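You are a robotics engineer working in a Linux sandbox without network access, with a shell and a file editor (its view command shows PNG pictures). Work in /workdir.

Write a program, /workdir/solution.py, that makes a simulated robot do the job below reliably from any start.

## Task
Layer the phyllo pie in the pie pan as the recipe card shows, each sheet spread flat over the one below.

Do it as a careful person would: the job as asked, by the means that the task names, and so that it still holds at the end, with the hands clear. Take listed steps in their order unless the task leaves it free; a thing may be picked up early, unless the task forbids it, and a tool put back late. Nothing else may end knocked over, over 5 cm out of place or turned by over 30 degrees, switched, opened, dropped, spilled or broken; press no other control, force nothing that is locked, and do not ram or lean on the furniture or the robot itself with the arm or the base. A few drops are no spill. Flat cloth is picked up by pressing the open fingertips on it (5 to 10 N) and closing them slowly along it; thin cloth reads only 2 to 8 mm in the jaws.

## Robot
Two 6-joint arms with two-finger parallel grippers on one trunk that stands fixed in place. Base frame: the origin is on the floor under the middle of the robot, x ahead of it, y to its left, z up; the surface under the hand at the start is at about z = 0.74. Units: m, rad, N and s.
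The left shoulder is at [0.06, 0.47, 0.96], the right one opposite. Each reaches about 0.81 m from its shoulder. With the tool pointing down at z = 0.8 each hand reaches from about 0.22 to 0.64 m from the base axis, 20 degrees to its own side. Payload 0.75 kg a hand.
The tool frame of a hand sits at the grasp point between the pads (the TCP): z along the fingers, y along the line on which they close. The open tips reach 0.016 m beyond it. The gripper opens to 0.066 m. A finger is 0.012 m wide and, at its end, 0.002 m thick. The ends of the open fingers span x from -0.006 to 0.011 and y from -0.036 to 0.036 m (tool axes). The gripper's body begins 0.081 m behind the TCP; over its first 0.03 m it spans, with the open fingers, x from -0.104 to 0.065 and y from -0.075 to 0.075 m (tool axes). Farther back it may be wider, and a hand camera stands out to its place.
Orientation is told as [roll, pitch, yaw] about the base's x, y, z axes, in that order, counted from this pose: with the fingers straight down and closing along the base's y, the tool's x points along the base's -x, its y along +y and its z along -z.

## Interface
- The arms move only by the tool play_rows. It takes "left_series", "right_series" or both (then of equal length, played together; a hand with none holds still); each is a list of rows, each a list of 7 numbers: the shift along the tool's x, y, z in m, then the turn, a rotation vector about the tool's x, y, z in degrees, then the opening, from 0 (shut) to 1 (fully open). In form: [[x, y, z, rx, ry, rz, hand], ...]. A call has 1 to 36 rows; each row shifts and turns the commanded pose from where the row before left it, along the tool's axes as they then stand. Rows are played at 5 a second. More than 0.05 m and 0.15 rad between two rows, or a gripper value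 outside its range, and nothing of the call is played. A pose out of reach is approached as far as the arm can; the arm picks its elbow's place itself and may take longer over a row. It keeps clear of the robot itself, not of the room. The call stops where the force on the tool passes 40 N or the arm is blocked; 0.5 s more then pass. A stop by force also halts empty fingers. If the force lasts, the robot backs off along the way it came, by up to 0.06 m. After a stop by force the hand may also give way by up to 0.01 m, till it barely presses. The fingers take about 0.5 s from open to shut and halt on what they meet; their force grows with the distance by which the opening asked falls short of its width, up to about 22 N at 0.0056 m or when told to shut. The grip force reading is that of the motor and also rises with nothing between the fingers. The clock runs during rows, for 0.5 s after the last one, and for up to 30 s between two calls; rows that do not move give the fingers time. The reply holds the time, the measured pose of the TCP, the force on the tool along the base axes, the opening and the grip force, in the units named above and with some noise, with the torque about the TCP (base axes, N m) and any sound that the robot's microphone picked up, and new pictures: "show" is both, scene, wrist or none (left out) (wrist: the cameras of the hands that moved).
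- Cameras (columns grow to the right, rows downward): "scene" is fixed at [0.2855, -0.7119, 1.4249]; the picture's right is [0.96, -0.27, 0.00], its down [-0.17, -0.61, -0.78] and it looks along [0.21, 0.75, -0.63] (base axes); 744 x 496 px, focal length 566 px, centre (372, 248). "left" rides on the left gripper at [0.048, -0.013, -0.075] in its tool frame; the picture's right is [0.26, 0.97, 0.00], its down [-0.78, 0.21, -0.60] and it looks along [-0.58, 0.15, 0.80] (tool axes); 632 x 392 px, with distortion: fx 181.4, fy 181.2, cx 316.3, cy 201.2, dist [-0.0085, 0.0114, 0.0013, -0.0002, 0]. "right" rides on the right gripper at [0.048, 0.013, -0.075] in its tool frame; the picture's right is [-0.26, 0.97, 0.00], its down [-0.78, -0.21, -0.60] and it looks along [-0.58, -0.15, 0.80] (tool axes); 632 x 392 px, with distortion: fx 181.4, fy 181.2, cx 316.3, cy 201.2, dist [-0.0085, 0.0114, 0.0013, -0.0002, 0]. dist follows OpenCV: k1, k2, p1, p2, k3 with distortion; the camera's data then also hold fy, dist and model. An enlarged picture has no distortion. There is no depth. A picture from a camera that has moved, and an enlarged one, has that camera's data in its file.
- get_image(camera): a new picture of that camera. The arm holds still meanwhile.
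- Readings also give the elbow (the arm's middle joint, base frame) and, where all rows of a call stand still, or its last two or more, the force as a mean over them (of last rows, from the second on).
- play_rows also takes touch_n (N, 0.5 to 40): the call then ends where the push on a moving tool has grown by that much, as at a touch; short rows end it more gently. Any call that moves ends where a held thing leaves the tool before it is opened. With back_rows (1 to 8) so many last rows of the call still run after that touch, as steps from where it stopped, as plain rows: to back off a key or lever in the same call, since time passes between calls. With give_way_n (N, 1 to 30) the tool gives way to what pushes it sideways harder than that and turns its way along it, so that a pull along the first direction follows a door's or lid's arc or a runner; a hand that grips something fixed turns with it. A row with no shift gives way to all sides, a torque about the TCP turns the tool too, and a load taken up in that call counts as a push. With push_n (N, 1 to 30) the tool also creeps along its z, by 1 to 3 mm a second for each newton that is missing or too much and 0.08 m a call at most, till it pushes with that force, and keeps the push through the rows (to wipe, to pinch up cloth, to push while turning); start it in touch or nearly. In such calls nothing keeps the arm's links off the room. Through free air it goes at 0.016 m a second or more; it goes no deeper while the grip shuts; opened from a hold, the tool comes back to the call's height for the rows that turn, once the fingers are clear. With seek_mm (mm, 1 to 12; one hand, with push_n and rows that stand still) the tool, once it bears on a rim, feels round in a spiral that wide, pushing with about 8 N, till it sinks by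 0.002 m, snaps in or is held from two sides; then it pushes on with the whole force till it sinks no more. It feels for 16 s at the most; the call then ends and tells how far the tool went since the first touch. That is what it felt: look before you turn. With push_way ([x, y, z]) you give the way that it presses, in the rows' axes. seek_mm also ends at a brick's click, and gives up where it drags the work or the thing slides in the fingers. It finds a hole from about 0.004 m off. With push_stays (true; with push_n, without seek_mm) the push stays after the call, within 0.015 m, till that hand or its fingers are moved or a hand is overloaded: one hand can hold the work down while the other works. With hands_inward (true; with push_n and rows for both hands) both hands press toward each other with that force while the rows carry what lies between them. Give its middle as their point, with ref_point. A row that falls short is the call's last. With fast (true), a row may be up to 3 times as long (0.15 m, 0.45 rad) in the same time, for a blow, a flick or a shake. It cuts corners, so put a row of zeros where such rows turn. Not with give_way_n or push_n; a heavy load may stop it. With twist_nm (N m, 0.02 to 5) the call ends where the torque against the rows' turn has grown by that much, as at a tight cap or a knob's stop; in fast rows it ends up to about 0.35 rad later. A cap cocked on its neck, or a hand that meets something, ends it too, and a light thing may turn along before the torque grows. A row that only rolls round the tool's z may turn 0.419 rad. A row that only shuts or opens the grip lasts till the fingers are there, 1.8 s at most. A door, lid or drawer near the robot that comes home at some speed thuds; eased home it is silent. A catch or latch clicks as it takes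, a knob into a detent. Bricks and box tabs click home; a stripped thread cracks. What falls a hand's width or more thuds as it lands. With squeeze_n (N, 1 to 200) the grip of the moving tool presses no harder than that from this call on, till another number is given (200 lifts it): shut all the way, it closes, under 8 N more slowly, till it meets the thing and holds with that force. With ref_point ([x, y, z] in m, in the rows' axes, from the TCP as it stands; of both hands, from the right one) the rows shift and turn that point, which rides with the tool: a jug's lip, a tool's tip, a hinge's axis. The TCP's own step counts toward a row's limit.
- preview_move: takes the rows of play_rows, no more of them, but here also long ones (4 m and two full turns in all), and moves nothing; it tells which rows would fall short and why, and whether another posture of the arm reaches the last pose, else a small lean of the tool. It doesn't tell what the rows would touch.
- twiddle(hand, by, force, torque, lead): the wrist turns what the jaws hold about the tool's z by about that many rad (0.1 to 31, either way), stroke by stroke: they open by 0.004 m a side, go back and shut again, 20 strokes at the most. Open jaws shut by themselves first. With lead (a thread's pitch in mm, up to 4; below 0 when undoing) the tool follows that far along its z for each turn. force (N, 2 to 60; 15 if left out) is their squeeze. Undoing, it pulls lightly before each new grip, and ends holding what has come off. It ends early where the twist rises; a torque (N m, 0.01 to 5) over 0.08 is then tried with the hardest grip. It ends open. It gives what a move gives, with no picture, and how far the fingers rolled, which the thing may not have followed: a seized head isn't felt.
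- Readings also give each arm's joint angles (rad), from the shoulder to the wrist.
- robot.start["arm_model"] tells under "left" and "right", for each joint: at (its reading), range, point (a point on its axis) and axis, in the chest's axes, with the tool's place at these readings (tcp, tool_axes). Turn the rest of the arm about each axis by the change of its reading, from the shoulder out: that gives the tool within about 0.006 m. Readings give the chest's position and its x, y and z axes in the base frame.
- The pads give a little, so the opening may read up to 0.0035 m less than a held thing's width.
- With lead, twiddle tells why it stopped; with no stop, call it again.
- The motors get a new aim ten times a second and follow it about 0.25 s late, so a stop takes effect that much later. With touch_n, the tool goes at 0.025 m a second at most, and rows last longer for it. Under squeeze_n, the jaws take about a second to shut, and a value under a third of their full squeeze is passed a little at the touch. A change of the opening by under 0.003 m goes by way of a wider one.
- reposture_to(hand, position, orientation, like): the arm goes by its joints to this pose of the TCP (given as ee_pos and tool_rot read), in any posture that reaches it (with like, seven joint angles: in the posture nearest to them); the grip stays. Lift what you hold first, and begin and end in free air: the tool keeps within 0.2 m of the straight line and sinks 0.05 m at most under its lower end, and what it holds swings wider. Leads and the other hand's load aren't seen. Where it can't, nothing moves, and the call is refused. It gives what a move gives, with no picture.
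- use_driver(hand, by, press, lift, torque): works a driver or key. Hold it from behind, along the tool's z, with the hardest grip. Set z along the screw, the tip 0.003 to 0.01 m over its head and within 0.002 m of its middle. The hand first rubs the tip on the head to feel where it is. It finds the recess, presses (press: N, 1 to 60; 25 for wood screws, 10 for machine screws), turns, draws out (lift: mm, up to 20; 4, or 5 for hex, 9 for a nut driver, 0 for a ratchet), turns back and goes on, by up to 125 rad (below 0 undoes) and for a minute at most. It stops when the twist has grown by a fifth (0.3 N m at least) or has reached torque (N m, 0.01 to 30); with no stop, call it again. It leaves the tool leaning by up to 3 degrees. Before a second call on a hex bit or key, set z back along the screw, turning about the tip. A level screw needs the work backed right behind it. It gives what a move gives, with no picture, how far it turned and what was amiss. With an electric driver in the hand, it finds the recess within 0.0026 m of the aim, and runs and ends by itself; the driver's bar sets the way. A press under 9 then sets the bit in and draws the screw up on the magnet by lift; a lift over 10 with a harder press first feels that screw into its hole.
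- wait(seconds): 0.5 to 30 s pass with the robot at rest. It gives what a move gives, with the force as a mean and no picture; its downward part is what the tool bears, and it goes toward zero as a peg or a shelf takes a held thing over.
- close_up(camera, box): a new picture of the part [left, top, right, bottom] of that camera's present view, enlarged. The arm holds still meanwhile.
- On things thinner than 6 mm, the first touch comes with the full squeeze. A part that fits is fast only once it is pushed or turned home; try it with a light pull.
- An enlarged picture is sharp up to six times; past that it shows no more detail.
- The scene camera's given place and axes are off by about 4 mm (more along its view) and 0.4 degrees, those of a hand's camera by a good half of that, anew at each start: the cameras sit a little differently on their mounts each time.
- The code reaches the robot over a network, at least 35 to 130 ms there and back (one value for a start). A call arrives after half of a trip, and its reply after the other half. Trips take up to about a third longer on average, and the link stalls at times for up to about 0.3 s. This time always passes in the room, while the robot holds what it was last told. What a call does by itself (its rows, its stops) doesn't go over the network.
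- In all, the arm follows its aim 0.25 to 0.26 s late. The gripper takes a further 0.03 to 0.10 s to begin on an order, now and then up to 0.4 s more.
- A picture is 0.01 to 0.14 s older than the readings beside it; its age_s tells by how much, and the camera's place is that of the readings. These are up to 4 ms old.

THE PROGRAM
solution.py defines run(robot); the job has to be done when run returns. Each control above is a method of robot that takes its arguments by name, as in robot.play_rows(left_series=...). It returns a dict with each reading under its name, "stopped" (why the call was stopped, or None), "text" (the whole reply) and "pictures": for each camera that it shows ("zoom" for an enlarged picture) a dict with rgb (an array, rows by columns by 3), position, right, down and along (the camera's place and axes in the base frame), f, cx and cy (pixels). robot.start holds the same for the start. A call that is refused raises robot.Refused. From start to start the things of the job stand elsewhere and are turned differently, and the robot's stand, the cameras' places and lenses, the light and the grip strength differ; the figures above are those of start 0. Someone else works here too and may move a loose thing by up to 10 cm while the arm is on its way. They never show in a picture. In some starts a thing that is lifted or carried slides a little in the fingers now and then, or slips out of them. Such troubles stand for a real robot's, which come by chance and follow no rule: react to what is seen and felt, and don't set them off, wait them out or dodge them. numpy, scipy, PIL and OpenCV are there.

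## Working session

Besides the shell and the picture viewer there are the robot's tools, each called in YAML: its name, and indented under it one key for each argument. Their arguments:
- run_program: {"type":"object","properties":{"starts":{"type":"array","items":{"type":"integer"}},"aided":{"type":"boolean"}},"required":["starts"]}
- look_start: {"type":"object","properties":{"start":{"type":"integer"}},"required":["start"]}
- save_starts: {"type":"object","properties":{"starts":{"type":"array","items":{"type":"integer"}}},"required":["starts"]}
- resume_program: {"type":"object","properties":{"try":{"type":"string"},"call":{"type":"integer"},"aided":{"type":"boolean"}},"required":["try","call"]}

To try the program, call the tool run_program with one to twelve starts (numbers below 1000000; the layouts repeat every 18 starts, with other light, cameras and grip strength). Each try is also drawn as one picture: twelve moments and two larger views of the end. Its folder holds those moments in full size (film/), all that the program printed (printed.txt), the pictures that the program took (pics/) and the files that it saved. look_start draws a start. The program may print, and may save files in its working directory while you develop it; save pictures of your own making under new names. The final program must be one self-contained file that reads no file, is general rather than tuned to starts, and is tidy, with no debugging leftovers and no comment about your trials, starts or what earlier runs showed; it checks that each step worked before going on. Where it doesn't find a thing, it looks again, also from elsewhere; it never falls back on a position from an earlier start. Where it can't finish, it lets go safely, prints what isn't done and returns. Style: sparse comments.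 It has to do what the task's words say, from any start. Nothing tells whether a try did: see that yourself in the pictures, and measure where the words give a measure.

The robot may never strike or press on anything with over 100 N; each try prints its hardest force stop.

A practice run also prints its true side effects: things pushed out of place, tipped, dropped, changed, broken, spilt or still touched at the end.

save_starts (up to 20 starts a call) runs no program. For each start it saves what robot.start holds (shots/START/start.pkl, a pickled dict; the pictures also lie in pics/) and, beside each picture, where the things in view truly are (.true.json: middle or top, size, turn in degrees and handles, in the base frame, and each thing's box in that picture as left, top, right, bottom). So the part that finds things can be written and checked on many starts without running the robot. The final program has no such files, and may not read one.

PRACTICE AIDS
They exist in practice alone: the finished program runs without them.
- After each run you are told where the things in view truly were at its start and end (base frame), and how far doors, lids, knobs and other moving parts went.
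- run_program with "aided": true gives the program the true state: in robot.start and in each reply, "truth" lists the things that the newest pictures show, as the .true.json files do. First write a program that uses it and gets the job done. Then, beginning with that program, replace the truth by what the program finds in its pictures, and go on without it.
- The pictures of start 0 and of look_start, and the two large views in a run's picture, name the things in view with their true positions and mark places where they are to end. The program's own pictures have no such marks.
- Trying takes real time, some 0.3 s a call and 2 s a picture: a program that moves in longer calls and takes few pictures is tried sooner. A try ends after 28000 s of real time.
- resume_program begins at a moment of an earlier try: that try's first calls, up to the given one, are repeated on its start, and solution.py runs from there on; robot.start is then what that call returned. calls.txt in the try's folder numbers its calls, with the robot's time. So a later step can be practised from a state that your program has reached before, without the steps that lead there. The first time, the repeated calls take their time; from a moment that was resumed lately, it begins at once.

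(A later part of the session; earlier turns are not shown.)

```bash
cd /workdir; python3 -c "
from PIL import Image
im=Image.open('runs/002_start9/pics/000_scene.png');print(im.size)
a=Image.open('shots/9/pics/000_scene.png').crop((400,120,600,260)).resize((1000,700),Image.LANCZOS)
b=Image.open('shots/4/pics/000_scene.png').crop((470,290,744,496)).resize((930,700),Image.LANCZOS)
c=Image.new('RGB',(1930,700));c.paste(a,(0,0));c.paste(b,(1000,0));c.save('pics/z.png')
"; cat shots/3/pics/000_scene.true.json | head -c 1500; echo; grep -o '{"name": "recipe[^}]*}' shots/*/pics/*.true.json | head; grep -oh '{"name": "\(sesame\|olive\)[^}]*}' shots/*/pics/*.true.json | head
```

```text
(744, 496)
{"time_s": 0.0, "things": [{"name": "half phyllo sheet", "centre": [0.517, -0.382, 0.77], "corners": [[0.376, -0.333, 0.763], [0.429, -0.503, 0.763], [0.66, -0.431, 0.77], [0.607, -0.261, 0.77]], "top_z": 0.771, "own_corners": [[0.376, -0.333, 0.763], [0.429, -0.503, 0.763], [0.66, -0.431, 0.77], [0.607, -0.261, 0.77]], "lies_open": 1.0, "box": [390, 106, 463, 119]}, {"name": "half phyllo sheet", "centre": [0.507, -0.349, 0.77], "corners": [[0.366, -0.299, 0.762], [0.418, -0.469, 0.763], [0.649, -0.398, 0.771], [0.597, -0.228, 0.77]], "top_z": 0.771, "own_corners": [[0.366, -0.299, 0.762], [0.418, -0.469, 0.763], [0.649, -0.398, 0.771], [0.597, -0.228, 0.77]], "lies_open": 1.0, "box": [389, 112, 463, 125]}, {"name": "half phyllo sheet", "centre": [0.497, -0.315, 0.77], "corners": [[0.356, -0.266, 0.762], [0.408, -0.436, 0.764], [0.639, -0.364, 0.771], [0.586, -0.194, 0.77]], "top_z": 0.772, "own_corners": [[0.356, -0.266, 0.762], [0.408, -0.436, 0.764], [0.639, -0.364, 0.771], [0.586, -0.194, 0.77]], "lies_open": 1.0, "box": [384, 118, 463, 160]}, {"name": "butter pat", "centre": [0.624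, 0.325, 0.753], "size": [0.034, 0.034, 0.01], "yaw": 116.0, "tilt": 0, "foot_top_z": [0.748, 0.758], "box": [278, 269, 293, 282]}, {"name": "butter pat", "centre": [0.519, 0.259, 0.753], "size": [0.034, 0.034, 0.01], "yaw": 132.0, "tilt": 0, "foot_top_z": [0.748, 0.758], "box": [328, 262, 345, 278]}, {"name": "feta slice", "centre": [0.625, 0.245, 0.753], "size": [0.046, 0.078, 0.011], "yaw": 
shots/12/pics/000_left.true.json:{"name": "recipe card", "centre": [0.726, 0.161, 0.873], "size": [0.42, 0.193, 0.265], "yaw": -84.0, "tilt": 0, "foot_top_z": [0.74, 1.005], "box": [95, 172, 292, 350]}
shots/12/pics/000_right.true.json:{"name": "recipe card", "centre": [0.726, 0.161, 0.873], "size": [0.42, 0.193, 0.265], "yaw": -84.0, "tilt": 0, "foot_top_z": [0.74, 1.005], "box": [345, 206, 564, 364]}
shots/12/pics/000_scene.true.json:{"name": "recipe card", "centre": [0.726, 0.161, 0.873], "size": [0.42, 0.193, 0.265], "yaw": -84.0, "tilt": 0, "foot_top_z": [0.74, 1.005], "box": [135, 46, 345, 268]}
shots/16/pics/000_left.true.json:{"name": "recipe card", "centre": [0.745, 0.089, 0.873], "size": [0.42, 0.193, 0.265], "yaw": -90.0, "tilt": 0, "foot_top_z": [0.74, 1.005], "box": [112, 209, 325, 369]}
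shots/16/pics/000_right.true.json:{"name": "recipe card", "centre": [0.745, 0.089, 0.873], "size": [0.42, 0.193, 0.265], "yaw": -90.0, "tilt": 0, "foot_top_z": [0.74, 1.005], "box": [339, 211, 549, 397]}
shots/16/pics/000_scene.true.json:{"name": "recipe card", "centre": [0.745, 0.089, 0.873], "size": [0.42, 0.193, 0.265], "yaw": -90.0, "tilt": 0, "foot_top_z": [0.74, 1.005], "box": [115, 19, 317, 261]}
shots/6/pics/000_left.true.json:{"name": "recipe card", "centre": [0.77, 0.14, 0.873], "size": [0.42, 0.193, 0.265], "yaw": -89.0, "tilt": 0, "foot_top_z": [0.74, 1.005], "box": [93, 218, 343, 414]}
shots/6/pics/000_right.true.json:{"name": "recipe card", "centre": [0.77, 0.14, 0.873], "size": [0.42, 0.193, 0.265], "yaw": -89.0, "tilt": 0, "foot_top_z": [0.74, 1.005], "box": [359, 212, 556, 381]}
shots/6/pics/000_scene.true.json:{"name": "recipe card", "centre": [0.77, 0.14, 0.873], "size": [0.42, 0.193, 0.265], "yaw": -89.0, "tilt": 0, "foot_top_z": [0.74, 1.005], "box": [85, 75, 307, 316]}
shots/7/pics/000_left.true.json:{"name": "recipe card", "centre": [0.787, 0.029, 0.873], "size": [0.42, 0.193, 0.265], "yaw": -82.0, "tilt": 0, "foot_top_z": [0.74, 1.005], "box": [118, 223, 295, 360]}
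{"name": "sesame tin", "centre": [0.795, 0.54, 0.804], "size": [0.086, 0.086, 0.128], "yaw": -80.0, "tilt": 0, "foot_top_z": [0.74, 0.868], "box": [325, 234, 364, 293]}
{"name": "sesame tin", "centre": [0.795, 0.54, 0.804], "size": [0.086, 0.086, 0.128], "yaw": -80.0, "tilt": 0, "foot_top_z": [0.74, 0.868], "box": [537, 228, 592, 267]}
{"name": "sesame tin", "centre": [0.795, 0.54, 0.804], "size": [0.086, 0.086, 0.128], "yaw": -80.0, "tilt": 0, "foot_top_z": [0.74, 0.868], "box": [49, 209, 112, 280]}
```

View /workdir/pics/z.png

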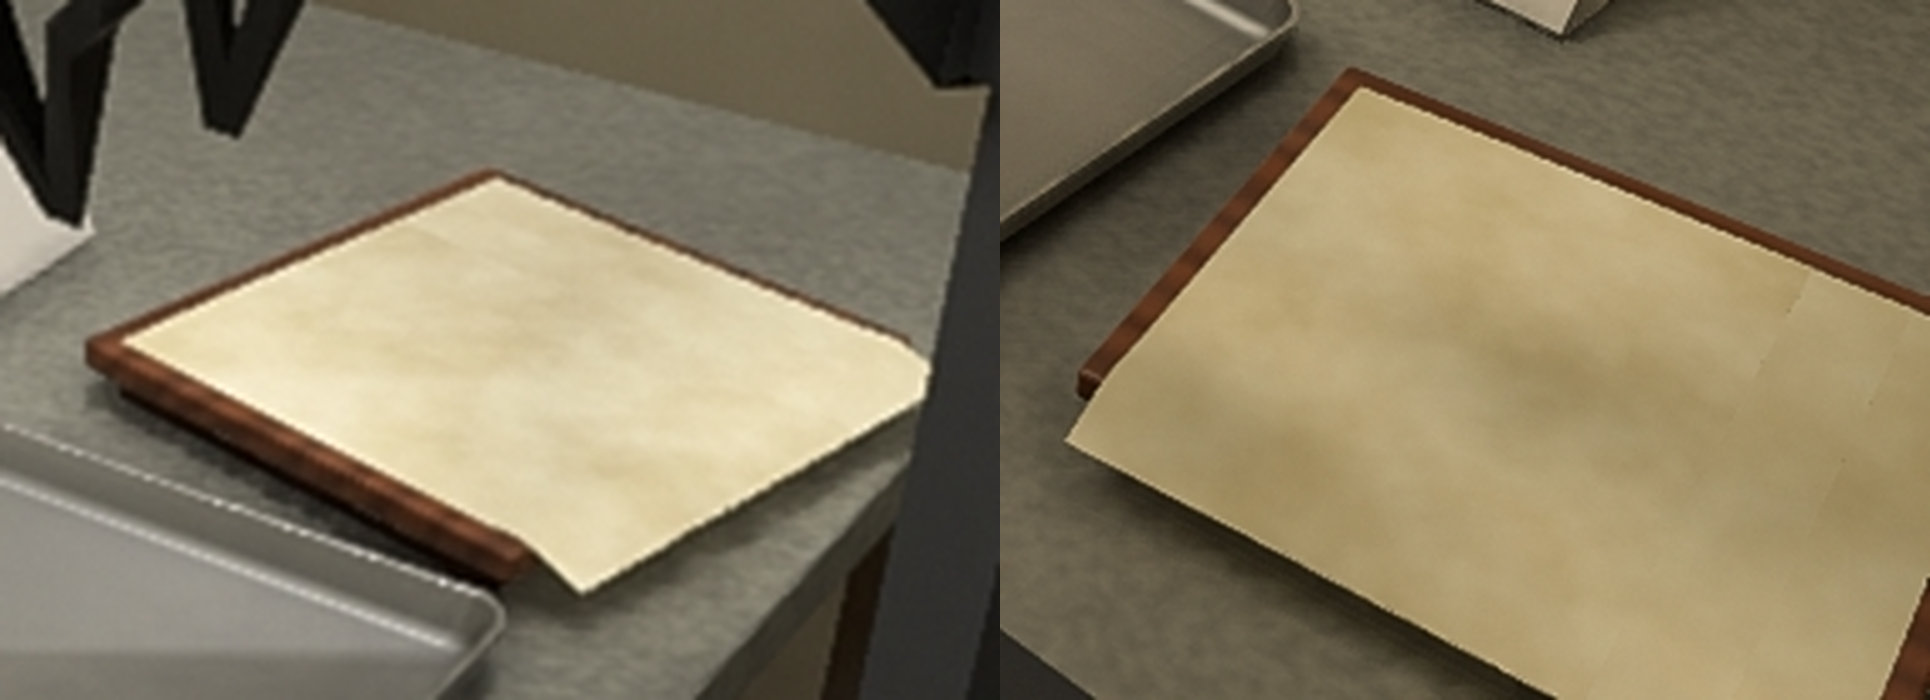

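```bash
mkdir -p /workdir/dev; cd /workdir; cat > dev/lib0.py <<'E'
import time, pickle
import numpy as np, cv2
from scipy.spatial.transform import Rotation as Rot
np.set_printoptions(precision=4, suppress=True, linewidth=170)
R0 = np.diag([-1., 1., -1.])
def rpy2R(r): return Rot.from_euler('xyz', r).as_matrix() @ R0
def R2rpy(R): return Rot.from_matrix(R @ R0).as_euler('xyz')
def rotv(v): return Rot.from_rotvec(v).as_matrix()
def logR(R): return Rot.from_matrix(R).as_rotvec()
def unit(v): v=np.asarray(v,float); return v/np.linalg.norm(v)
def frame(z, y):
    z=unit(z); y=np.asarray(y,float); y=unit(y-z*(y@z)); return np.column_stack([np.cross(y,z),y,z])

class Bot:
    def __init__(s, robot):
        s.r=robot; s.last=robot.start
        s.cmd={h:s.pose(h) for h in ('left','right')}
        s.open={h:min(1.,robot.start[h+'_width']/0.066) for h in ('left','right')}
    def pose(s,h): return np.array(s.last[h+'_ee_pos'],float), rpy2R(s.last[h+'_tool_rot'])
    def rows(s,h,wps,step=0.03,ang=0.14):
        p,R=s.cmd[h]; o=s.open[h]; out=[]
        for w in wps:
            p1=p if w[0] is None else np.array(w[0],float); R1=R if w[1] is None else w[1]
            o1=w[2] if len(w)>2 and w[2] is not None else o
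            rv=logR(R.T@R1)
            n=max(1,int(np.ceil(max(np.linalg.norm(p1-p)/step,np.linalg.norm(rv)/ang))),w[3] if len(w)>3 else 1)
            d=(p1-p)/n; o0=o
            for i in range(n):
                o=o0+(o1-o0)*(i+1)/n
                out.append([*(R.T@d),*np.degrees(rv/n),float(np.clip(o,0,1))]); R=R@rotv(rv/n)
            p=p1;R=R1
        return [[float(x) for x in r] for r in out],(p,R),o
    def go(s,h,wps,step=0.03,ang=0.14,tag='',**kw):
        rows,c,o=s.rows(h,wps,step,ang)
        for i in range(0,len(rows),36):
            t=time.time()
            s.last=s.r.play_rows(**{h+'_series':rows[i:i+36]},**kw)
            if s.last['stopped']: break
        s.cmd[h]=c; s.open[h]=o
        p,R=s.pose(h)
        print(f"{tag} {h} t={s.last['clock']:.1f} n={len(rows)} p={p} err={(p-c[0])*1000} rot={np.degrees(logR(R@c[1].T)).round(1)} F={s.last[h+'_ft_force']} w={s.last[h+'_width']} g={s.last[h+'_grasp_force']} stop={s.last['stopped']}")
        if s.last['stopped']: s.cmd[h]=(p,R)
        return s.last
def things(rep,name): return [t for t in rep['truth'] if name in t['name']] if isinstance(rep['truth'],list) else [t for t in rep['truth']['things'] if name in t['name']]
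E
cat > dev/e1.py <<'E'
def run(robot):
    b=Bot(robot)
    print(type(robot.start['truth']), str(robot.start['truth'])[:300])
    print([a for a in dir(robot) if not a.startswith('_')])
    t0=time.time()
    for i in range(3): b.go('right',[(None,None)],tag='zero')
    print(b.last['text'])
    print(list(b.last.keys()))
    D=rpy2R([0,0,0])
    b.go('left',[([0.35,0.5,1.0],D)])
    b.go('right',[([0.35,-0.3,1.0],D)])
    for i in range(2): b.go('right',[(None,None)],tag='zero')
    b.go('right',[([0.5,-0.3,0.9],D)])
    b.go('right',[([0.5,-0.2,0.9],D)])
    for i in range(2): b.go('right',[(None,None)],tag='zero')
    sh=sorted(things(robot.start,'sheet'),key=lambda t:-t['centre'][1])[0]
    k=np.array(sh['own_corners']); u=unit((k[3]-k[0])*[1,1,0]); v=np.array([-u[1],u[0],0]); c=np.array(sh['centre'])
    g=c+v*0.072
    R=frame([0,0,-1],-u)
    b.go('right',[([g[0],g[1],0.83],R)],show='both')
    robot.close_up(camera='scene',box=[280,250,550,430])
    b.go('right',[([g[0],g[1],0.775],R)],step=0.005,touch_n=4)
    print(b.last['text'])
    b.go('right',[(None,None,None,3)],push_n=6,tag='push')
    print(b.last['text'])
    b.go('right',[(None,None,0,12),(None,None,0,2)],push_n=6,tag='close',show='both')
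    print(b.last['text'])
    robot.close_up(camera='scene',box=[280,250,550,430])
    b.cmd['right']=b.pose('right')
    p=b.pose('right')[0]
    b.go('right',[(p+[0,0,0.04],None)],step=0.01,show='both')
    b.go('right',[(p+[0,0,0.12],None)],step=0.01,show='both')
    b.go('right',[(p+[0,0,0.22],None)],step=0.01,show='both')
    print(things(b.last,'sheet'))
    print('real',time.time()-t0)
E
cat dev/lib0.py dev/e1.py > solution.py
```

```text
(no output)
```

run_program:
  starts: [0]
  aided: true

```text
start 0: the program ran to its end; ended at 32 s after 20 calls; force stops 0; side effects: none; picture: runs/003_start0/film.png
truly, at the start (base frame, m): half phyllo sheet middle [0.427, -0.329, 0.77], its own corners [[0.341, -0.206, 0.763], [0.284, -0.375, 0.763], [0.513, -0.452, 0.77], [0.57, -0.283, 0.77]], 100% lying open; half phyllo sheet middle [0.438, -0.296, 0.77], its own corners [[0.352, -0.173, 0.762], [0.295, -0.342, 0.763], [0.524, -0.419, 0.771], [0.581, -0.25, 0.77]], 100% lying open; half phyllo sheet middle [0.449, -0.263, 0.77], its own corners [[0.363, -0.14, 0.762], [0.306, -0.309, 0.764], [0.536, -0.386, 0.771], [0.592, -0.217, 0.77]], 100% lying open; butter pat middle [0.549, 0.219, 0.753], turned -139.0 degrees; butter pat middle [0.591, 0.322, 0.749], turned 65.0 degrees; feta slice middle [0.332, 0.189, 0.745], turned 46.0 degrees; feta slice middle [0.307, 0.293, 0.745], turned -49.0 degrees; pie pan middle [0.462, -0.002, 0.752], turned -89.0 degrees; filling board middle [0.48, 0.271, 0.744], turned -65.0 degrees; dough board middle [0.457, -0.302, 0.755], turned -109.0 degrees
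truly, at the end (base frame, m): half phyllo sheet middle [0.427, -0.329, 0.77], its own corners [[0.34, -0.206, 0.766], [0.284, -0.375, 0.764], [0.513, -0.452, 0.77], [0.57, -0.283, 0.77]], 100% lying open; half phyllo sheet middle [0.438, -0.296, 0.77], its own corners [[0.353, -0.172, 0.768], [0.295, -0.34, 0.765], [0.524, -0.42, 0.771], [0.583, -0.252, 0.77]], 100% lying open; half phyllo sheet middle [0.464, -0.273, 0.771], its own corners [[0.398, -0.138, 0.77], [0.315, -0.295, 0.77], [0.53, -0.408, 0.771], [0.613, -0.251, 0.767]], 100% lying open; butter pat middle [0.549, 0.219, 0.753], turned -139.0 degrees; butter pat middle [0.591, 0.322, 0.749], turned 65.0 degrees; feta slice middle [0.332, 0.189, 0.745], turned 46.0 degrees; feta slice middle [0.307, 0.293, 0.745], turned -49.0 degrees; pie pan middle [0.462, -0.002, 0.752], turned -89.0 degrees; dough board middle [0.457, -0.302, 0.755], turned -109.0 degrees; filling board middle [0.48, 0.271, 0.744], turned -65.0 degrees; recipe card middle [0.792, -0.036, 0.873], turned -85.0 degrees
: [3.665, -2.269]
chest position: [-0.0003, 0.0002, 0.9599]
chest axes: [[1.0, 0.0, 0.0002], [0.0, 1.0, 0.0], [-0.0002, 0.0, 1.0]]
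close right t=24.9 n=14 p=[ 0.4773 -0.1899  0.787 ] err=[ 2.6  2.9 -0.3] rot=[ 0.6 -0.7 -0.1] F=[-3.2, -0.5, 7.2] w=0.0002 g=17.6 stop=None
clock: 24.9
left_ee_pos: [0.3517, 0.4986, 0.995]
left_tool_rot: [-0.014, 0.001, 0.002]
left_ft_force: [0.1, 0.9, 0.3]
left_mean force: [0.81, 0.0, 0.5]
left_ft_torque: [-0.01, 0.08, 0.02]
left_width: 0.066
left_grasp_force: 0.0
left_joint angles: [-0.106, -0.188, 0.0, 1.998, 0.014, 1.335, -0.108]
left_elbow: [0.0617, 0.4686, 1.2652]
right_ee_pos: [0.4773, -0.1899, 0.787]
right_tool_rot: [-0.009, -0.026, 1.239]
right_ft_force: [-3.2, -0.5, 7.2]
right_mean force: [-2.09, -0.94, 7.1]
right_ft_torque: [0.04, -0.03, -0.01]
right_width: 0.0002
right_grasp_force: 17.6
right_joint angles: [0.588, 0.723, 0.0, 1.407, 0.009, 0.986, -0.658]
right_elbow: [0.2601, -0.3343, 1.1476]
right joints allow a turn about the tool's z of: [3.665, -2.269]
chest position: [-0.0002, 0.0002, 0.9599]
chest axes: [[1.0, 0.0, 0.0001], [0.0, 1.0, 0.0], [-0.0001, 0.0, 1.0]]
 right t=26.6 n=5 p=[ 0.4706 -0.1944  0.8049] err=[ -6.7  -4.5 -22.1] rot=[-1.5  2.2  0. ] F=[0.7, 0.1, -3.4] w=0.0002 g=16.9 stop=None
 right t=28.8 n=8 p=[ 0.4735 -0.1926  0.8836] err=[ -3.8  -2.7 -23.4] rot=[-1.4  2.2  0.1] F=[-0.2, 0.9, -3.5] w=0.0002 g=17.3 stop=None
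 right t=31.6 n=11 p=[ 0.4771 -0.1898  0.9858] err=[ -0.2   0.1 -21.2] rot=[-1.4  2.2  0.3] F=[0.1, 0.4, -2.6] w=0.0002 g=17.1 stop=None
[{'name': 'half phyllo sheet', 'centre': [0.427, -0.329, 0.77], 'corners': [[0.284, -0.375, 0.764], [0.513, -0.452, 0.77], [0.57, -0.283, 0.77], [0.34, -0.206, 0.766]], 'top_z': 0.771, 'own_corners': [[0.34, -0.206, 0.766], [0.284, -0.375, 0.764], [0.513, -0.452, 0.77], [0.57, -0.283, 0.77]], 'lies_open': 1.0}, {'name': 'half phyllo sheet', 'centre': [0.438, -0.296, 0.77], 'corners': [[0.295, -0.34, 0.765], [0.524, -0.42, 0.771], [0.583, -0.252, 0.77], [0.353, -0.172, 0.768]], 'top_z': 0.771, 'own_corners': [[0.353, -0.172, 0.768], [0.295, -0.34, 0.765], [0.524, -0.42, 0.771], [0.583, -0.252, 0.77]], 'lies_open': 1.0}, {'name': 'half phyllo sheet', 'centre': [0.464, -0.273, 0.771], 'corners': [[0.315, -0.295, 0.77], [0.53, -0.408, 0.771], [0.613, -0.251, 0.767], [0.398, -0.138, 0.77]], 'top_z': 0.772, 'own_corners': [[0.398, -0.138, 0.77], [0.315, -0.295, 0.77], [0.53, -0.408, 0.771], [0.613, -0.251, 0.767]], 'lies_open': 1.0}]
real 81.72618079185486
```

```bash
cd /workdir; ls runs/003_start0 runs/003_start0/pics runs/003_start0/film; grep -E "^(zero|push|close| (left|right) t|<class|\[)" runs/003_start0/printed.txt | cut -c1-400 | head -24; cat runs/003_start0/calls.txt | cut -c1-150 | head -5
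```

```text
runs/003_start0:
calls.txt
film
film.png
pics
printed.txt
solution.py

runs/003_start0/film:
00_0s.png
01_7s.png
02_7s.png
03_13s.png
04_16s.png
05_25s.png
06_25s.png
07_27s.png
08_29s.png
09_32s.png
10_32s.png
11_32s.png

runs/003_start0/pics:
000_left.json
000_left.png
000_right.json
000_right.png
000_scene.json
000_scene.png
014_right.json
014_right.png
014_scene.json
014_scene.png
015_zoom.json
015_zoom.png
018_right.json
018_right.png
018_scene.json
018_scene.png
019_zoom.json
019_zoom.png
020_right.json
020_right.png
020_scene.json
020_scene.png
021_right.json
021_right.png
021_scene.json
021_scene.png
022_right.json
022_right.png
022_scene.json
022_scene.png
<class 'list'> [{'name': 'half phyllo sheet', 'centre': [0.427, -0.329, 0.77], 'corners': [[0.284, -0.375, 0.763], [0.513, -0.452, 0.77], [0.57, -0.283, 0.77], [0.341, -0.206, 0.763]], 'top_z': 0.771, 'own_corners': [[0.341, -0.206, 0.763], [0.284, -0.375, 0.763], [0.513, -0.452, 0.77], [0.57, -0.283, 0.77]], 'lie
['Refused', 'start']
zero right t=0.8 n=1 p=[ 0.2751 -0.0878  1.053 ] err=[ 0.3 -0.2  0. ] rot=[-0.1 -0.1  0. ] F=[0.0, 0.1, -0.9] w=0.0659 g=0.1 stop=None
zero right t=1.5 n=1 p=[ 0.2751 -0.0878  1.053 ] err=[ 0.3 -0.2  0. ] rot=[-0.1 -0.1  0. ] F=[-0.4, -0.5, -1.1] w=0.0659 g=0.1 stop=None
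zero right t=2.3 n=1 p=[ 0.2751 -0.0878  1.053 ] err=[ 0.3 -0.2  0. ] rot=[-0.1 -0.1  0. ] F=[-0.1, -0.5, 0.0] w=0.0659 g=0.0 stop=None
['stopped', 'text', 'clock', 'left_ee_pos', 'left_tool_rot', 'left_ft_force', 'left_mean force', 'left_ft_torque', 'left_width', 'left_grasp_force', 'left_joint angles', 'left_elbow', 'right_ee_pos', 'right_tool_rot', 'right_ft_force', 'right_mean force', 'right_ft_torque', 'right_width', 'right_grasp_force', 'right_joint angles', 'right_elbow', "right joints allow a turn about the tool's z of", '
 left t=4.9 n=10 p=[0.353  0.4988 0.9952] err=[ 3.  -1.2 -4.8] rot=[-0.7  0.1  0.1] F=[5.3, -0.4, -0.1] w=0.066 g=0.0 stop=None
 right t=7.0 n=8 p=[ 0.3507 -0.2955  0.998 ] err=[ 0.7  4.5 -2. ] rot=[ 0.1  0.6 -0.2] F=[4.0, 2.3, 0.6] w=0.0659 g=0.1 stop=None
zero right t=7.8 n=1 p=[ 0.3504 -0.2955  0.9976] err=[ 0.4  4.5 -2.4] rot=[ 0.1  0.6 -0.1] F=[3.3, 2.0, 1.1] w=0.0659 g=0.0 stop=None
zero right t=8.6 n=1 p=[ 0.3503 -0.2955  0.9976] err=[ 0.3  4.5 -2.4] rot=[ 0.1  0.6 -0.1] F=[3.6, 2.5, 0.6] w=0.0659 g=0.1 stop=None
 right t=10.5 n=7 p=[ 0.4964 -0.2996  0.9   ] err=[-3.6  0.4  0. ] rot=[ 0.4  0.6 -0.1] F=[-5.2, -1.3, 0.5] w=0.0659 g=0.1 stop=None
 right t=11.9 n=4 p=[ 0.4977 -0.2003  0.9009] err=[-2.3 -0.3  0.9] rot=[0.5 0.3 0.2] F=[-5.4, -2.8, -0.3] w=0.0659 g=0.1 stop=None
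zero right t=12.7 n=1 p=[ 0.4982 -0.2001  0.9012] err=[-1.8 -0.1  1.2] rot=[0.5 0.2 0.1] F=[-5.4, -3.8, -0.2] w=0.0659 g=0.1 stop=None
zero right t=13.4 n=1 p=[ 0.4983 -0.2003  0.9011] err=[-1.7 -0.3  1.1] rot=[0.5 0.2 0.1] F=[-6.3, -3.7, 0.0] w=0.0659 g=0.0 stop=None
 right t=15.8 n=9 p=[ 0.4727 -0.1948  0.8348] err=[ 0.7529 -0.0454  4.8   ] rot=[ 0.5  0.1 -0.6] F=[0.8, -0.3, 2.3] w=0.0659 g=0.0 stop=None
 right t=18.8 n=11 p=[ 0.4747 -0.1928  0.7873] err=[ 2.7529  1.9546 12.3   ] rot=[ 0.7 -0.2 -0.3] F=[0.8, 1.3, 3.1] w=0.0659 g=0.1 stop=stopped in row 11 (right hand): the force on the tool changed by as much as was asked; the commanded pose now lies on the row's line, as far along as the tool got
push right t=19.9 n=3 p=[ 0.4767 -0.1919  0.7872] err=[ 2.   0.9 -0.1] rot=[ 0.4 -0.4 -0. ] F=[-0.1, -1.0, 11.9] w=0.0659 g=0.0 stop=None
close right t=24.9 n=14 p=[ 0.4773 -0.1899  0.787 ] err=[ 2.6  2.9 -0.3] rot=[ 0.6 -0.7 -0.1] F=[-3.2, -0.5, 7.2] w=0.0002 g=17.6 stop=None
 right t=26.6 n=5 p=[ 0.4706 -0.1944  0.8049] err=[ -6.7  -4.5 -22.1] rot=[-1.5  2.2  0. ] F=[0.7, 0.1, -3.4] w=0.0002 g=16.9 stop=None
 right t=28.8 n=8 p=[ 0.4735 -0.1926  0.8836] err=[ -3.8  -2.7 -23.4] rot=[-1.4  2.2  0.1] F=[-0.2, 0.9, -3.5] w=0.0002 g=17.3 stop=None
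 right t=31.6 n=11 p=[ 0.4771 -0.1898  0.9858] err=[ -0.2   0.1 -21.2] rot=[-1.4  2.2  0.3] F=[0.1, 0.4, -2.6] w=0.0002 g=17.1 stop=None
[{'name': 'half phyllo sheet', 'centre': [0.427, -0.329, 0.77], 'corners': [[0.284, -0.375, 0.764], [0.513, -0.452, 0.77], [0.57, -0.283, 0.77], [0.34, -0.206, 0.766]], 'top_z': 0.771, 'own_corners': [[0.34, -0.206, 0.766], [0.284, -0.375, 0.764], [0.513, -0.452, 0.77], [0.57, -0.283, 0.77]], 'lies_open': 1.0}, {'name': 'half phyllo sheet', 'centre': [0.438, -0.296, 0.77], 'corners': [[0.295, -0.3
1 0.8 s play_rows
2 1.5 s play_rows
3 2.3 s play_rows
4 4.9 s play_rows
5 7.0 s play_rows
```

View /workdir/runs/003_start0/film.png

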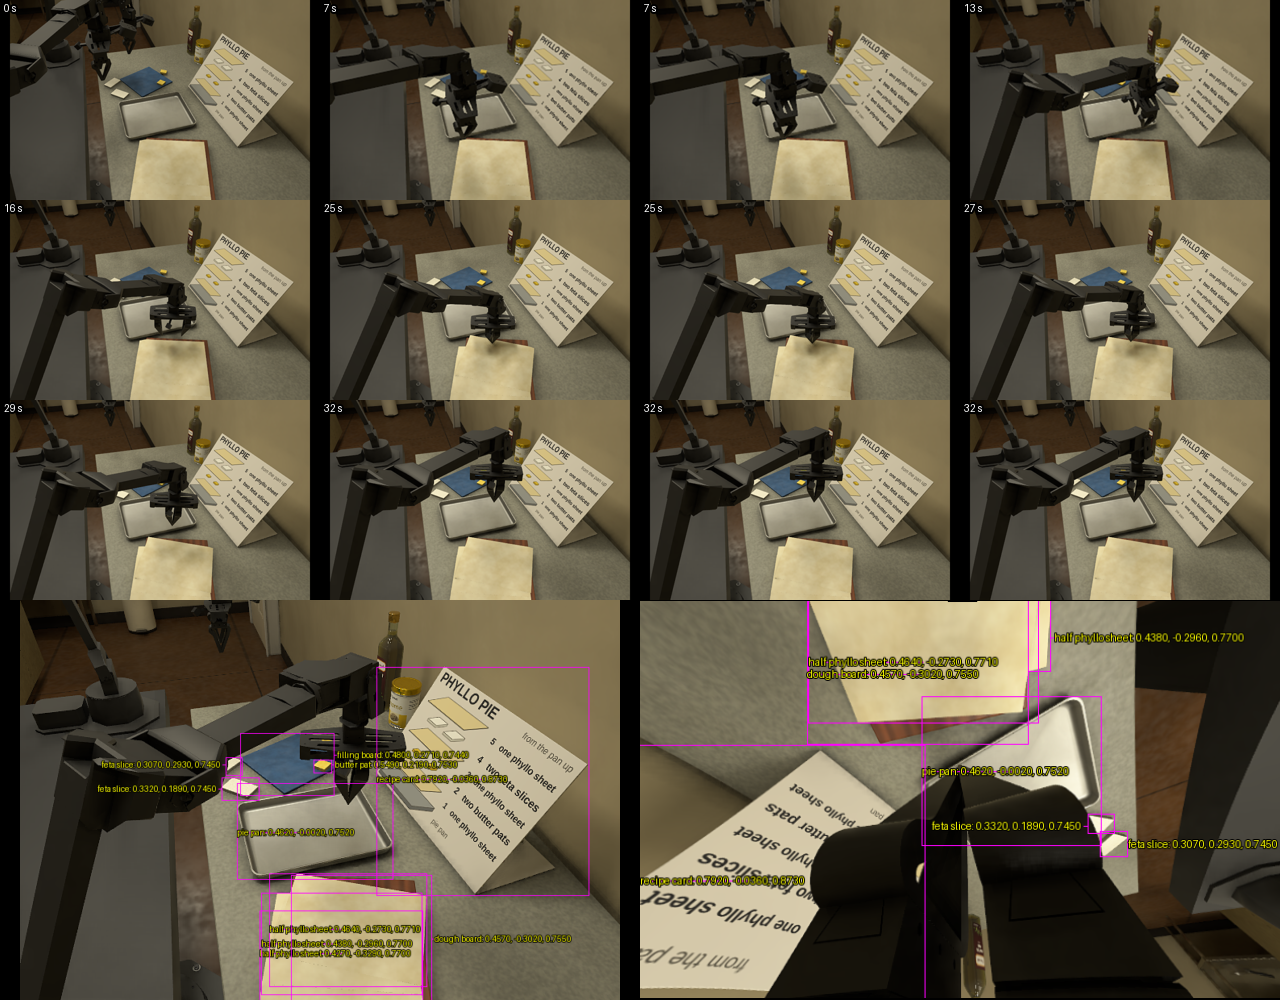

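```bash
cd /workdir; cat > dev/mont.py <<'E'
import sys
from PIL import Image, ImageDraw
# usage: mont.py out cols width files...   (file may be path:l,t,r,b)
out,cols,W=sys.argv[1],int(sys.argv[2]),int(sys.argv[3])
ims=[]
for f in sys.argv[4:]:
    p,_,c=f.partition(':')
    im=Image.open(p).convert('RGB')
    if c: im=im.crop(tuple(map(int,c.split(','))))
    im=im.resize((W,int(im.height*W/im.width)),Image.LANCZOS)
    ImageDraw.Draw(im).text((3,3),'/'.join(p.split('/')[-3::2]) if p.count('/')>1 else p,fill=(0,255,0))
    ims.append(im)
rows=[ims[i:i+cols] for i in range(0,len(ims),cols)]
H=[max(i.height for i in r) for r in rows]
M=Image.new('RGB',(W*cols,sum(H)));y=0
for r,h in zip(rows,H):
    for j,i in enumerate(r): M.paste(i,(j*W,y))
    y+=h
M.save(out)
E
R=runs/003_start0/pics; python3 dev/mont.py pics/a.png 2 700 $R/014_right.png $R/015_zoom.png $R/018_right.png $R/019_zoom.png
```

```text
(no output)
```

View /workdir/pics/a.png

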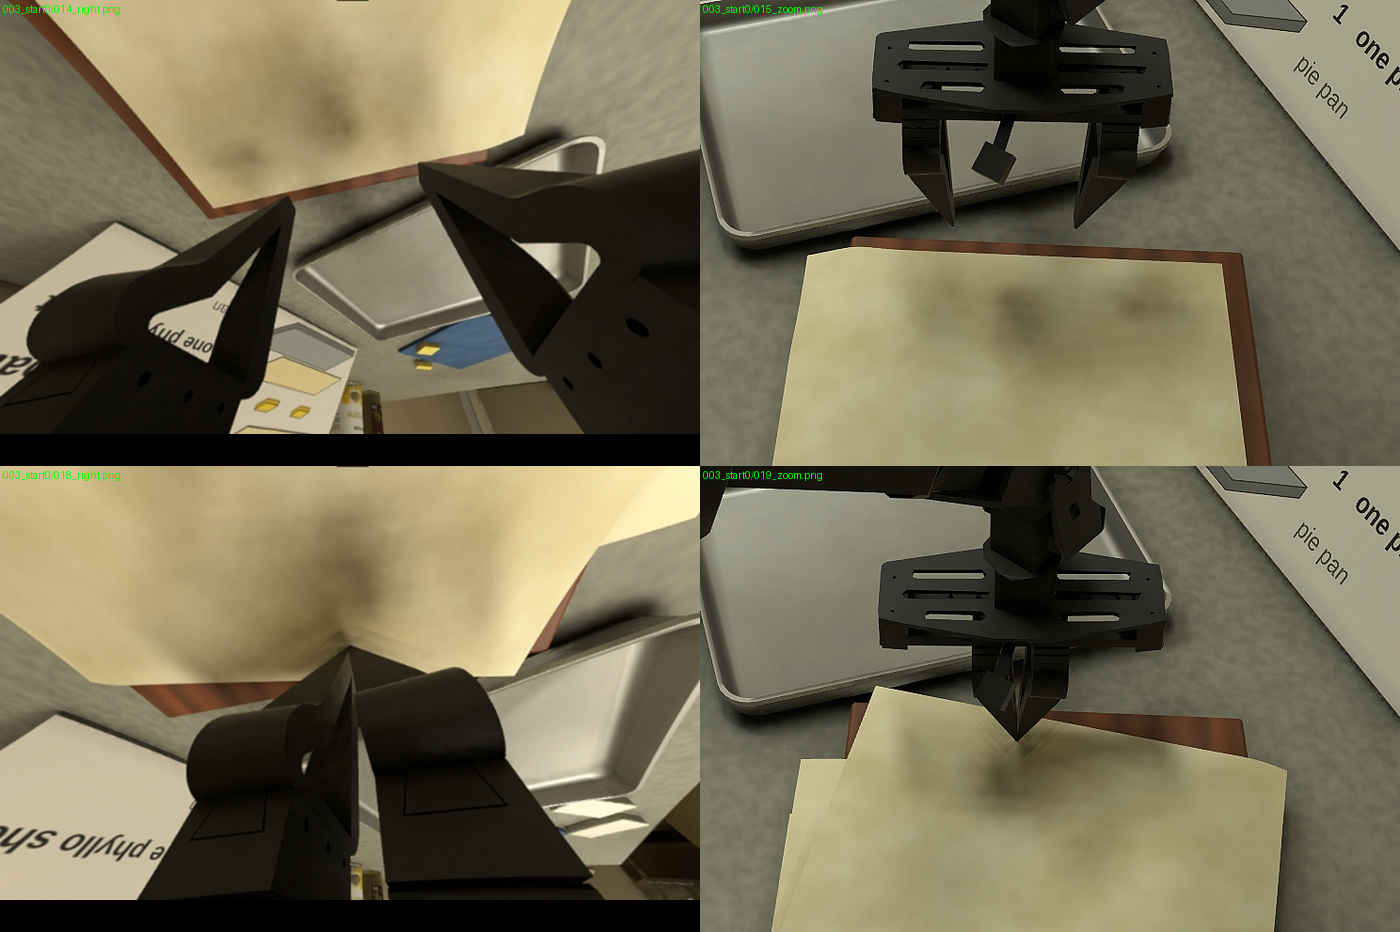

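```bash
cd /workdir; cat > dev/ortho.py <<'E'
import numpy as np, cv2, pickle, json
def proj(c,P):
    d=np.asarray(P,float)-c['position']; z=d@c['along']; x=d@c['right']/z; y=d@c['down']/z
    if 'dist' in c:
        k1,k2,p1,p2,k3=c['dist']; r=x*x+y*y; s=1+k1*r+k2*r*r+k3*r**3
        x,y=x*s+2*p1*x*y+p2*(r+2*x*x),y*s+p1*(r+2*y*y)+2*p2*x*y
    return np.stack([c['f']*x+c['cx'],c.get('fy',c['f'])*y+c['cy']],-1)
def ortho(c,z,x0=-0.2,x1=0.9,y0=-0.7,y1=0.8,res=0.002):
    X,Y=np.meshgrid(np.arange(x1,x0,-res),np.arange(y1,y0,-res),indexing='ij')
    uv=proj(c,np.stack([X,Y,np.full_like(X,z)],-1)).astype(np.float32)
    return cv2.remap(c['rgb'],uv[...,0]-.5,uv[...,1]-.5,cv2.INTER_LINEAR)
def load(p):
    c={k:(np.array(v) if isinstance(v,list) else v) for k,v in json.load(open(p[:-4]+'.json')).items()}
    c['rgb']=cv2.imread(p)[...,::-1].copy(); return c
E
python3 - <<'E'
import sys; sys.path.insert(0,'dev')
from ortho import *
o=[]
for s in (3,10,14,17):
    c=load(f'shots/{s}/pics/000_scene.png')
    im=np.clip(ortho(c,0.833).astype(float)*2,0,255).astype(np.uint8)
    for x in (0,0.1,0.2): cv2.line(im,(0,int((0.9-x)/.002)),(750,int((0.9-x)/.002)),(255,0,0),1)
    for y in (.47,-.47): cv2.circle(im,(int((0.8-y)/.002),int((0.9-.06)/.002)),4,(0,255,0),1)
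    o.append(im[250:500])
cv2.imwrite('pics/a.png',np.vstack([np.hstack(o[:2]),np.hstack(o[2:])])[...,::-1])
E
```

```text
(no output)
```

View /workdir/pics/a.png

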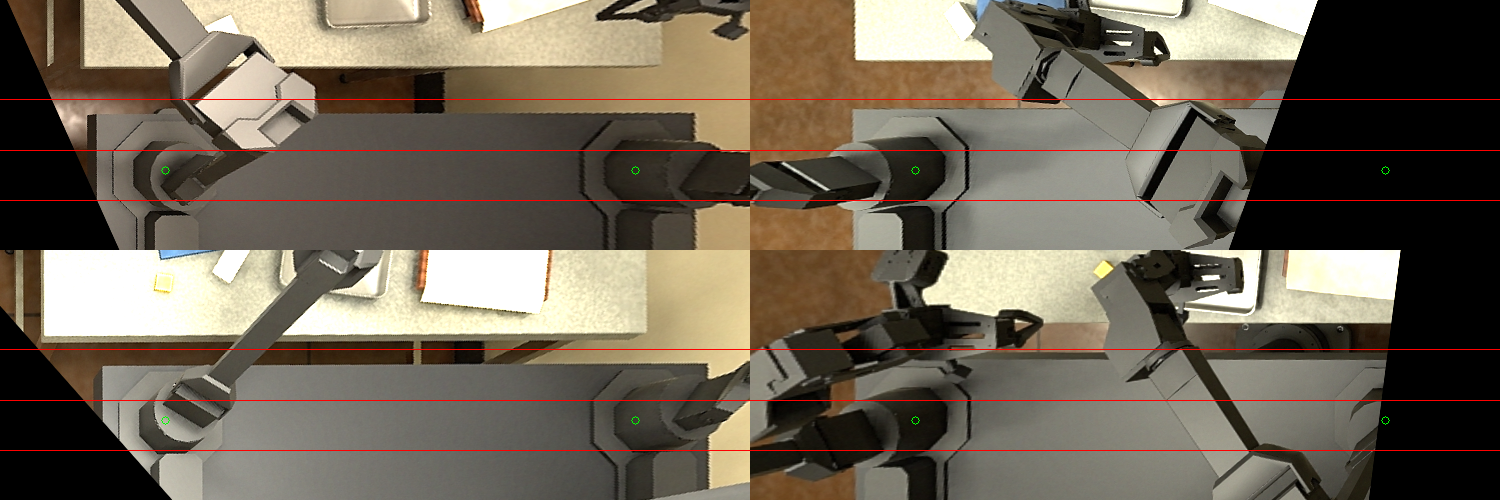

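```bash
cd /workdir; cat >> dev/lib0.py <<'E'
UP=np.array([0,0,1.])
def zoom(robot,cam,P,half):
    d=np.asarray(P)-cam['position']; z=d@cam['along']
    u=cam['f']*(d@cam['right'])/z+cam['cx']; v=cam['f']*(d@cam['down'])/z+cam['cy']; r=cam['f']*half/z
    r=min(r,240); u=np.clip(u,r*1.5,744-r*1.5); v=np.clip(v,r,496-r)
    return robot.close_up(camera='scene',box=[int(u-r*1.5),int(v-r),int(u+r*1.5),int(v+r)])
def sheetinfo(rep,tag=''):
    for t in things(rep,'sheet'): print('   ',tag,t['centre'],t['own_corners'],t['lies_open'],t['top_z'])
def edgeR(u,phi,side=1):
    z=np.cos(phi)*u-np.sin(phi)*UP
    return frame(z,side*UP)
E
cat > dev/e2.py <<'E'
def run(robot):
    b=Bot(robot); cam=robot.start['pictures']['scene']
    D=rpy2R([0,0,0])
    b.go('left',[([0.35,0.5,1.0],D)])
    sh=sorted(things(robot.start,'sheet'),key=lambda t:-t['centre'][1])[0]
    k=np.array(sh['own_corners']); u=unit((k[3]-k[0])*[1,1,0]); v=np.array([-u[1],u[0],0]); K=k[0]*[1,1,0]
    R=edgeR(u,np.radians(45),-1)
    print(R)
    n=R[:,1]*np.sign(R[2,1])
    def tcp(a,z,w): return K-0.014*v+a*u+z*UP+n*w/2-0.016*R[:,2]
    w=0.04
    b.go('right',[(tcp(-0.02,0.86,w),R,w/0.066)],show='both')
    b.go('right',[(tcp(-0.015,0.75,w),R)],step=0.015,show='both')
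    zoom(robot,cam,K+0.76*UP,0.08)
    b.go('right',[(tcp(0.015,0.75,w),R)],step=0.008,show='both')
    zoom(robot,cam,K+0.76*UP,0.08)
    b.go('right',[(tcp(0.017,0.772,0),R,0,8),(None,None,0,2)],step=0.008,show='both')
    zoom(robot,cam,K+0.76*UP,0.08)
    sheetinfo(b.last)
    p=b.cmd['right'][0]
    b.go('right',[(p+[0,0,0.05]+0.01*u,None)],step=0.01,show='both')
    b.go('right',[(p+[0,0,0.15]+0.05*u,None)],step=0.015,show='both')
    sheetinfo(b.last)
    b.go('right',[(p+[0,0,0.30]+0.1*u,None)],step=0.015,show='both')
    sheetinfo(b.last)
    robot.get_image(camera='left')
E
cat dev/lib0.py dev/e2.py > solution.py
```

```text
(no output)
```

run_program:
  starts: [0]
  aided: true

```text
start 0: the program ran to its end; ended at 19 s after 12 calls; force stops 0; side effects: pie sheet is still touched; picture: runs/004_start0/film.png
truly, at the start (base frame, m): half phyllo sheet middle [0.427, -0.329, 0.77], its own corners [[0.341, -0.206, 0.763], [0.284, -0.375, 0.763], [0.513, -0.452, 0.77], [0.57, -0.283, 0.77]], 100% lying open; half phyllo sheet middle [0.438, -0.296, 0.77], its own corners [[0.352, -0.173, 0.762], [0.295, -0.342, 0.763], [0.524, -0.419, 0.771], [0.581, -0.25, 0.77]], 100% lying open; half phyllo sheet middle [0.449, -0.263, 0.77], its own corners [[0.363, -0.14, 0.762], [0.306, -0.309, 0.764], [0.536, -0.386, 0.771], [0.592, -0.217, 0.77]], 100% lying open; butter pat middle [0.549, 0.219, 0.753], turned -139.0 degrees; butter pat middle [0.591, 0.322, 0.749], turned 65.0 degrees; feta slice middle [0.332, 0.189, 0.745], turned 46.0 degrees; feta slice middle [0.307, 0.293, 0.745], turned -49.0 degrees; pie pan middle [0.462, -0.002, 0.752], turned -89.0 degrees; filling board middle [0.48, 0.271, 0.744], turned -65.0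 degrees; dough board middle [0.457, -0.302, 0.755], turned -109.0 degrees
truly, at the end (base frame, m): half phyllo sheet middle [0.426, -0.329, 0.769], its own corners [[0.34, -0.207, 0.76], [0.284, -0.376, 0.761], [0.513, -0.451, 0.77], [0.569, -0.282, 0.77]], 100% lying open; half phyllo sheet middle [0.436, -0.295, 0.77], its own corners [[0.35, -0.174, 0.756], [0.294, -0.343, 0.761], [0.524, -0.416, 0.771], [0.578, -0.247, 0.77]], 100% lying open; half phyllo sheet middle [0.479, -0.231, 0.961], its own corners [[0.459, -0.169, 1.08], [0.337, -0.245, 1.001], [0.493, -0.264, 0.816], [0.623, -0.249, 0.936]], 29% lying open; butter pat middle [0.549, 0.219, 0.753], turned -139.0 degrees; feta slice middle [0.332, 0.189, 0.745], turned 46.0 degrees; feta slice middle [0.307, 0.293, 0.745], turned -49.0 degrees; pie pan middle [0.462, -0.002, 0.752], turned -89.0 degrees; dough board middle [0.457, -0.302, 0.755], turned -109.0 degrees; filling board middle [0.48, 0.271, 0.744], turned -65.0 degrees; recipe card middle [0.792, -0.036, 0.873], turned -85.0 degrees
 left t=2.6 n=10 p=[0.3522 0.4992 0.9977] err=[ 2.2 -0.8 -2.3] rot=[-0.7  0.1  0.2] F=[4.9, 0.9, -0.3] w=0.066 g=0.1 stop=None
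[[-0.3187 -0.6702  0.6702]
 [-0.9479  0.2254 -0.2254]
 [ 0.     -0.7071 -0.7071]]
 right t=5.3 n=11 p=[ 0.3424 -0.1473  0.8915] err=[0.1381 0.4972 6.0442] rot=[ 0.6 -0.  -0.6] F=[0.0, 1.4, 1.0] w=0.0398 g=0.0 stop=None
 right t=7.5 n=8 p=[ 0.3465 -0.1507  0.7786] err=[-0.5012 -1.3093  3.1442] rot=[-0.   0.1 -0. ] F=[-1.4, -2.7, 2.3] w=0.0398 g=0.1 stop=None
 right t=9.0 n=4 p=[ 0.375  -0.1593  0.7788] err=[-0.4368 -0.348   3.3442] rot=[ 0.3  0.1 -0.4] F=[-1.3, -3.2, 2.1] w=0.0398 g=0.1 stop=None
 right t=11.7 n=10 p=[ 0.3662 -0.1526  0.7838] err=[2.2722 2.4822 0.4863] rot=[ 0.1 -0.1  0.3] F=[0.8, 1.3, -0.9] w=0.0015 g=8.9 stop=None
     [0.426, -0.329, 0.77] [[0.339, -0.206, 0.764], [0.284, -0.375, 0.762], [0.513, -0.451, 0.77], [0.569, -0.282, 0.77]] 1.0 0.771
     [0.436, -0.294, 0.77] [[0.348, -0.172, 0.766], [0.294, -0.342, 0.762], [0.524, -0.416, 0.771], [0.579, -0.247, 0.77]] 1.0 0.771
     [0.44, -0.253, 0.775] [[0.361, -0.137, 0.783], [0.301, -0.299, 0.778], [0.529, -0.374, 0.771], [0.581, -0.204, 0.77]] 1.0 0.792
 right t=13.5 n=6 p=[ 0.3733 -0.1558  0.8283] err=[-0.1063  2.4693 -5.0137] rot=[-0.4  0.3  0.4] F=[1.5, 3.6, -3.6] w=0.0015 g=8.7 stop=None
 right t=15.7 n=8 p=[ 0.4099 -0.1718  0.9243] err=[-1.4204 -0.7823 -9.0137] rot=[-1.   0.8  0.4] F=[0.8, -0.9, -3.3] w=0.0015 g=8.0 stop=None
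     [0.426, -0.329, 0.769] [[0.34, -0.207, 0.76], [0.284, -0.376, 0.761], [0.513, -0.451, 0.77], [0.569, -0.282, 0.77]] 1.0 0.771
     [0.436, -0.295, 0.77] [[0.35, -0.174, 0.756], [0.294, -0.343, 0.761], [0.524, -0.416, 0.771], [0.578, -0.247, 0.77]] 1.0 0.772
     [0.427, -0.242, 0.824] [[0.409, -0.156, 0.927], [0.287, -0.206, 0.838], [0.441, -0.369, 0.771], [0.569, -0.248, 0.783]] 0.69 0.931
 right t=18.5 n=11 p=[ 0.4592 -0.1845  1.0746] err=[ 0.487   2.4532 -8.7137] rot=[-0.8  0.9  0.4] F=[-0.9, -0.3, -2.1] w=0.0015 g=8.4 stop=None
     [0.426, -0.329, 0.769] [[0.34, -0.207, 0.76], [0.284, -0.376, 0.761], [0.513, -0.451, 0.77], [0.569, -0.282, 0.77]] 1.0 0.771
     [0.436, -0.295, 0.77] [[0.35, -0.174, 0.756], [0.294, -0.343, 0.761], [0.524, -0.416, 0.771], [0.578, -0.247, 0.77]] 1.0 0.772
     [0.478, -0.232, 0.961] [[0.459, -0.17, 1.079], [0.337, -0.241, 0.999], [0.493, -0.265, 0.816], [0.623, -0.251, 0.936]] 0.29 1.082
```

```bash
cd /workdir; R=runs/004_start0/pics; ls $R/*.png | tr '\n' ' '; python3 dev/mont.py pics/a.png 3 520 $(ls $R/*_right.png | tail -n +3 | head -3) $R/*zoom.png $(ls $R/*_right.png | tail -3) $(ls $R/*_scene.png | tail -3)
```

```text
runs/004_start0/pics/000_left.png runs/004_start0/pics/000_right.png runs/004_start0/pics/000_scene.png runs/004_start0/pics/002_right.png runs/004_start0/pics/002_scene.png runs/004_start0/pics/003_right.png runs/004_start0/pics/003_scene.png runs/004_start0/pics/004_zoom.png runs/004_start0/pics/005_right.png runs/004_start0/pics/005_scene.png runs/004_start0/pics/006_zoom.png runs/004_start0/pics/007_right.png runs/004_start0/pics/007_scene.png runs/004_start0/pics/008_zoom.png runs/004_start0/pics/009_right.png runs/004_start0/pics/009_scene.png runs/004_start0/pics/010_right.png runs/004_start0/pics/010_scene.png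 runs/004_start0/pics/011_right.png runs/004_start0/pics/011_scene.png runs/004_start0/pics/012_left.png 
```

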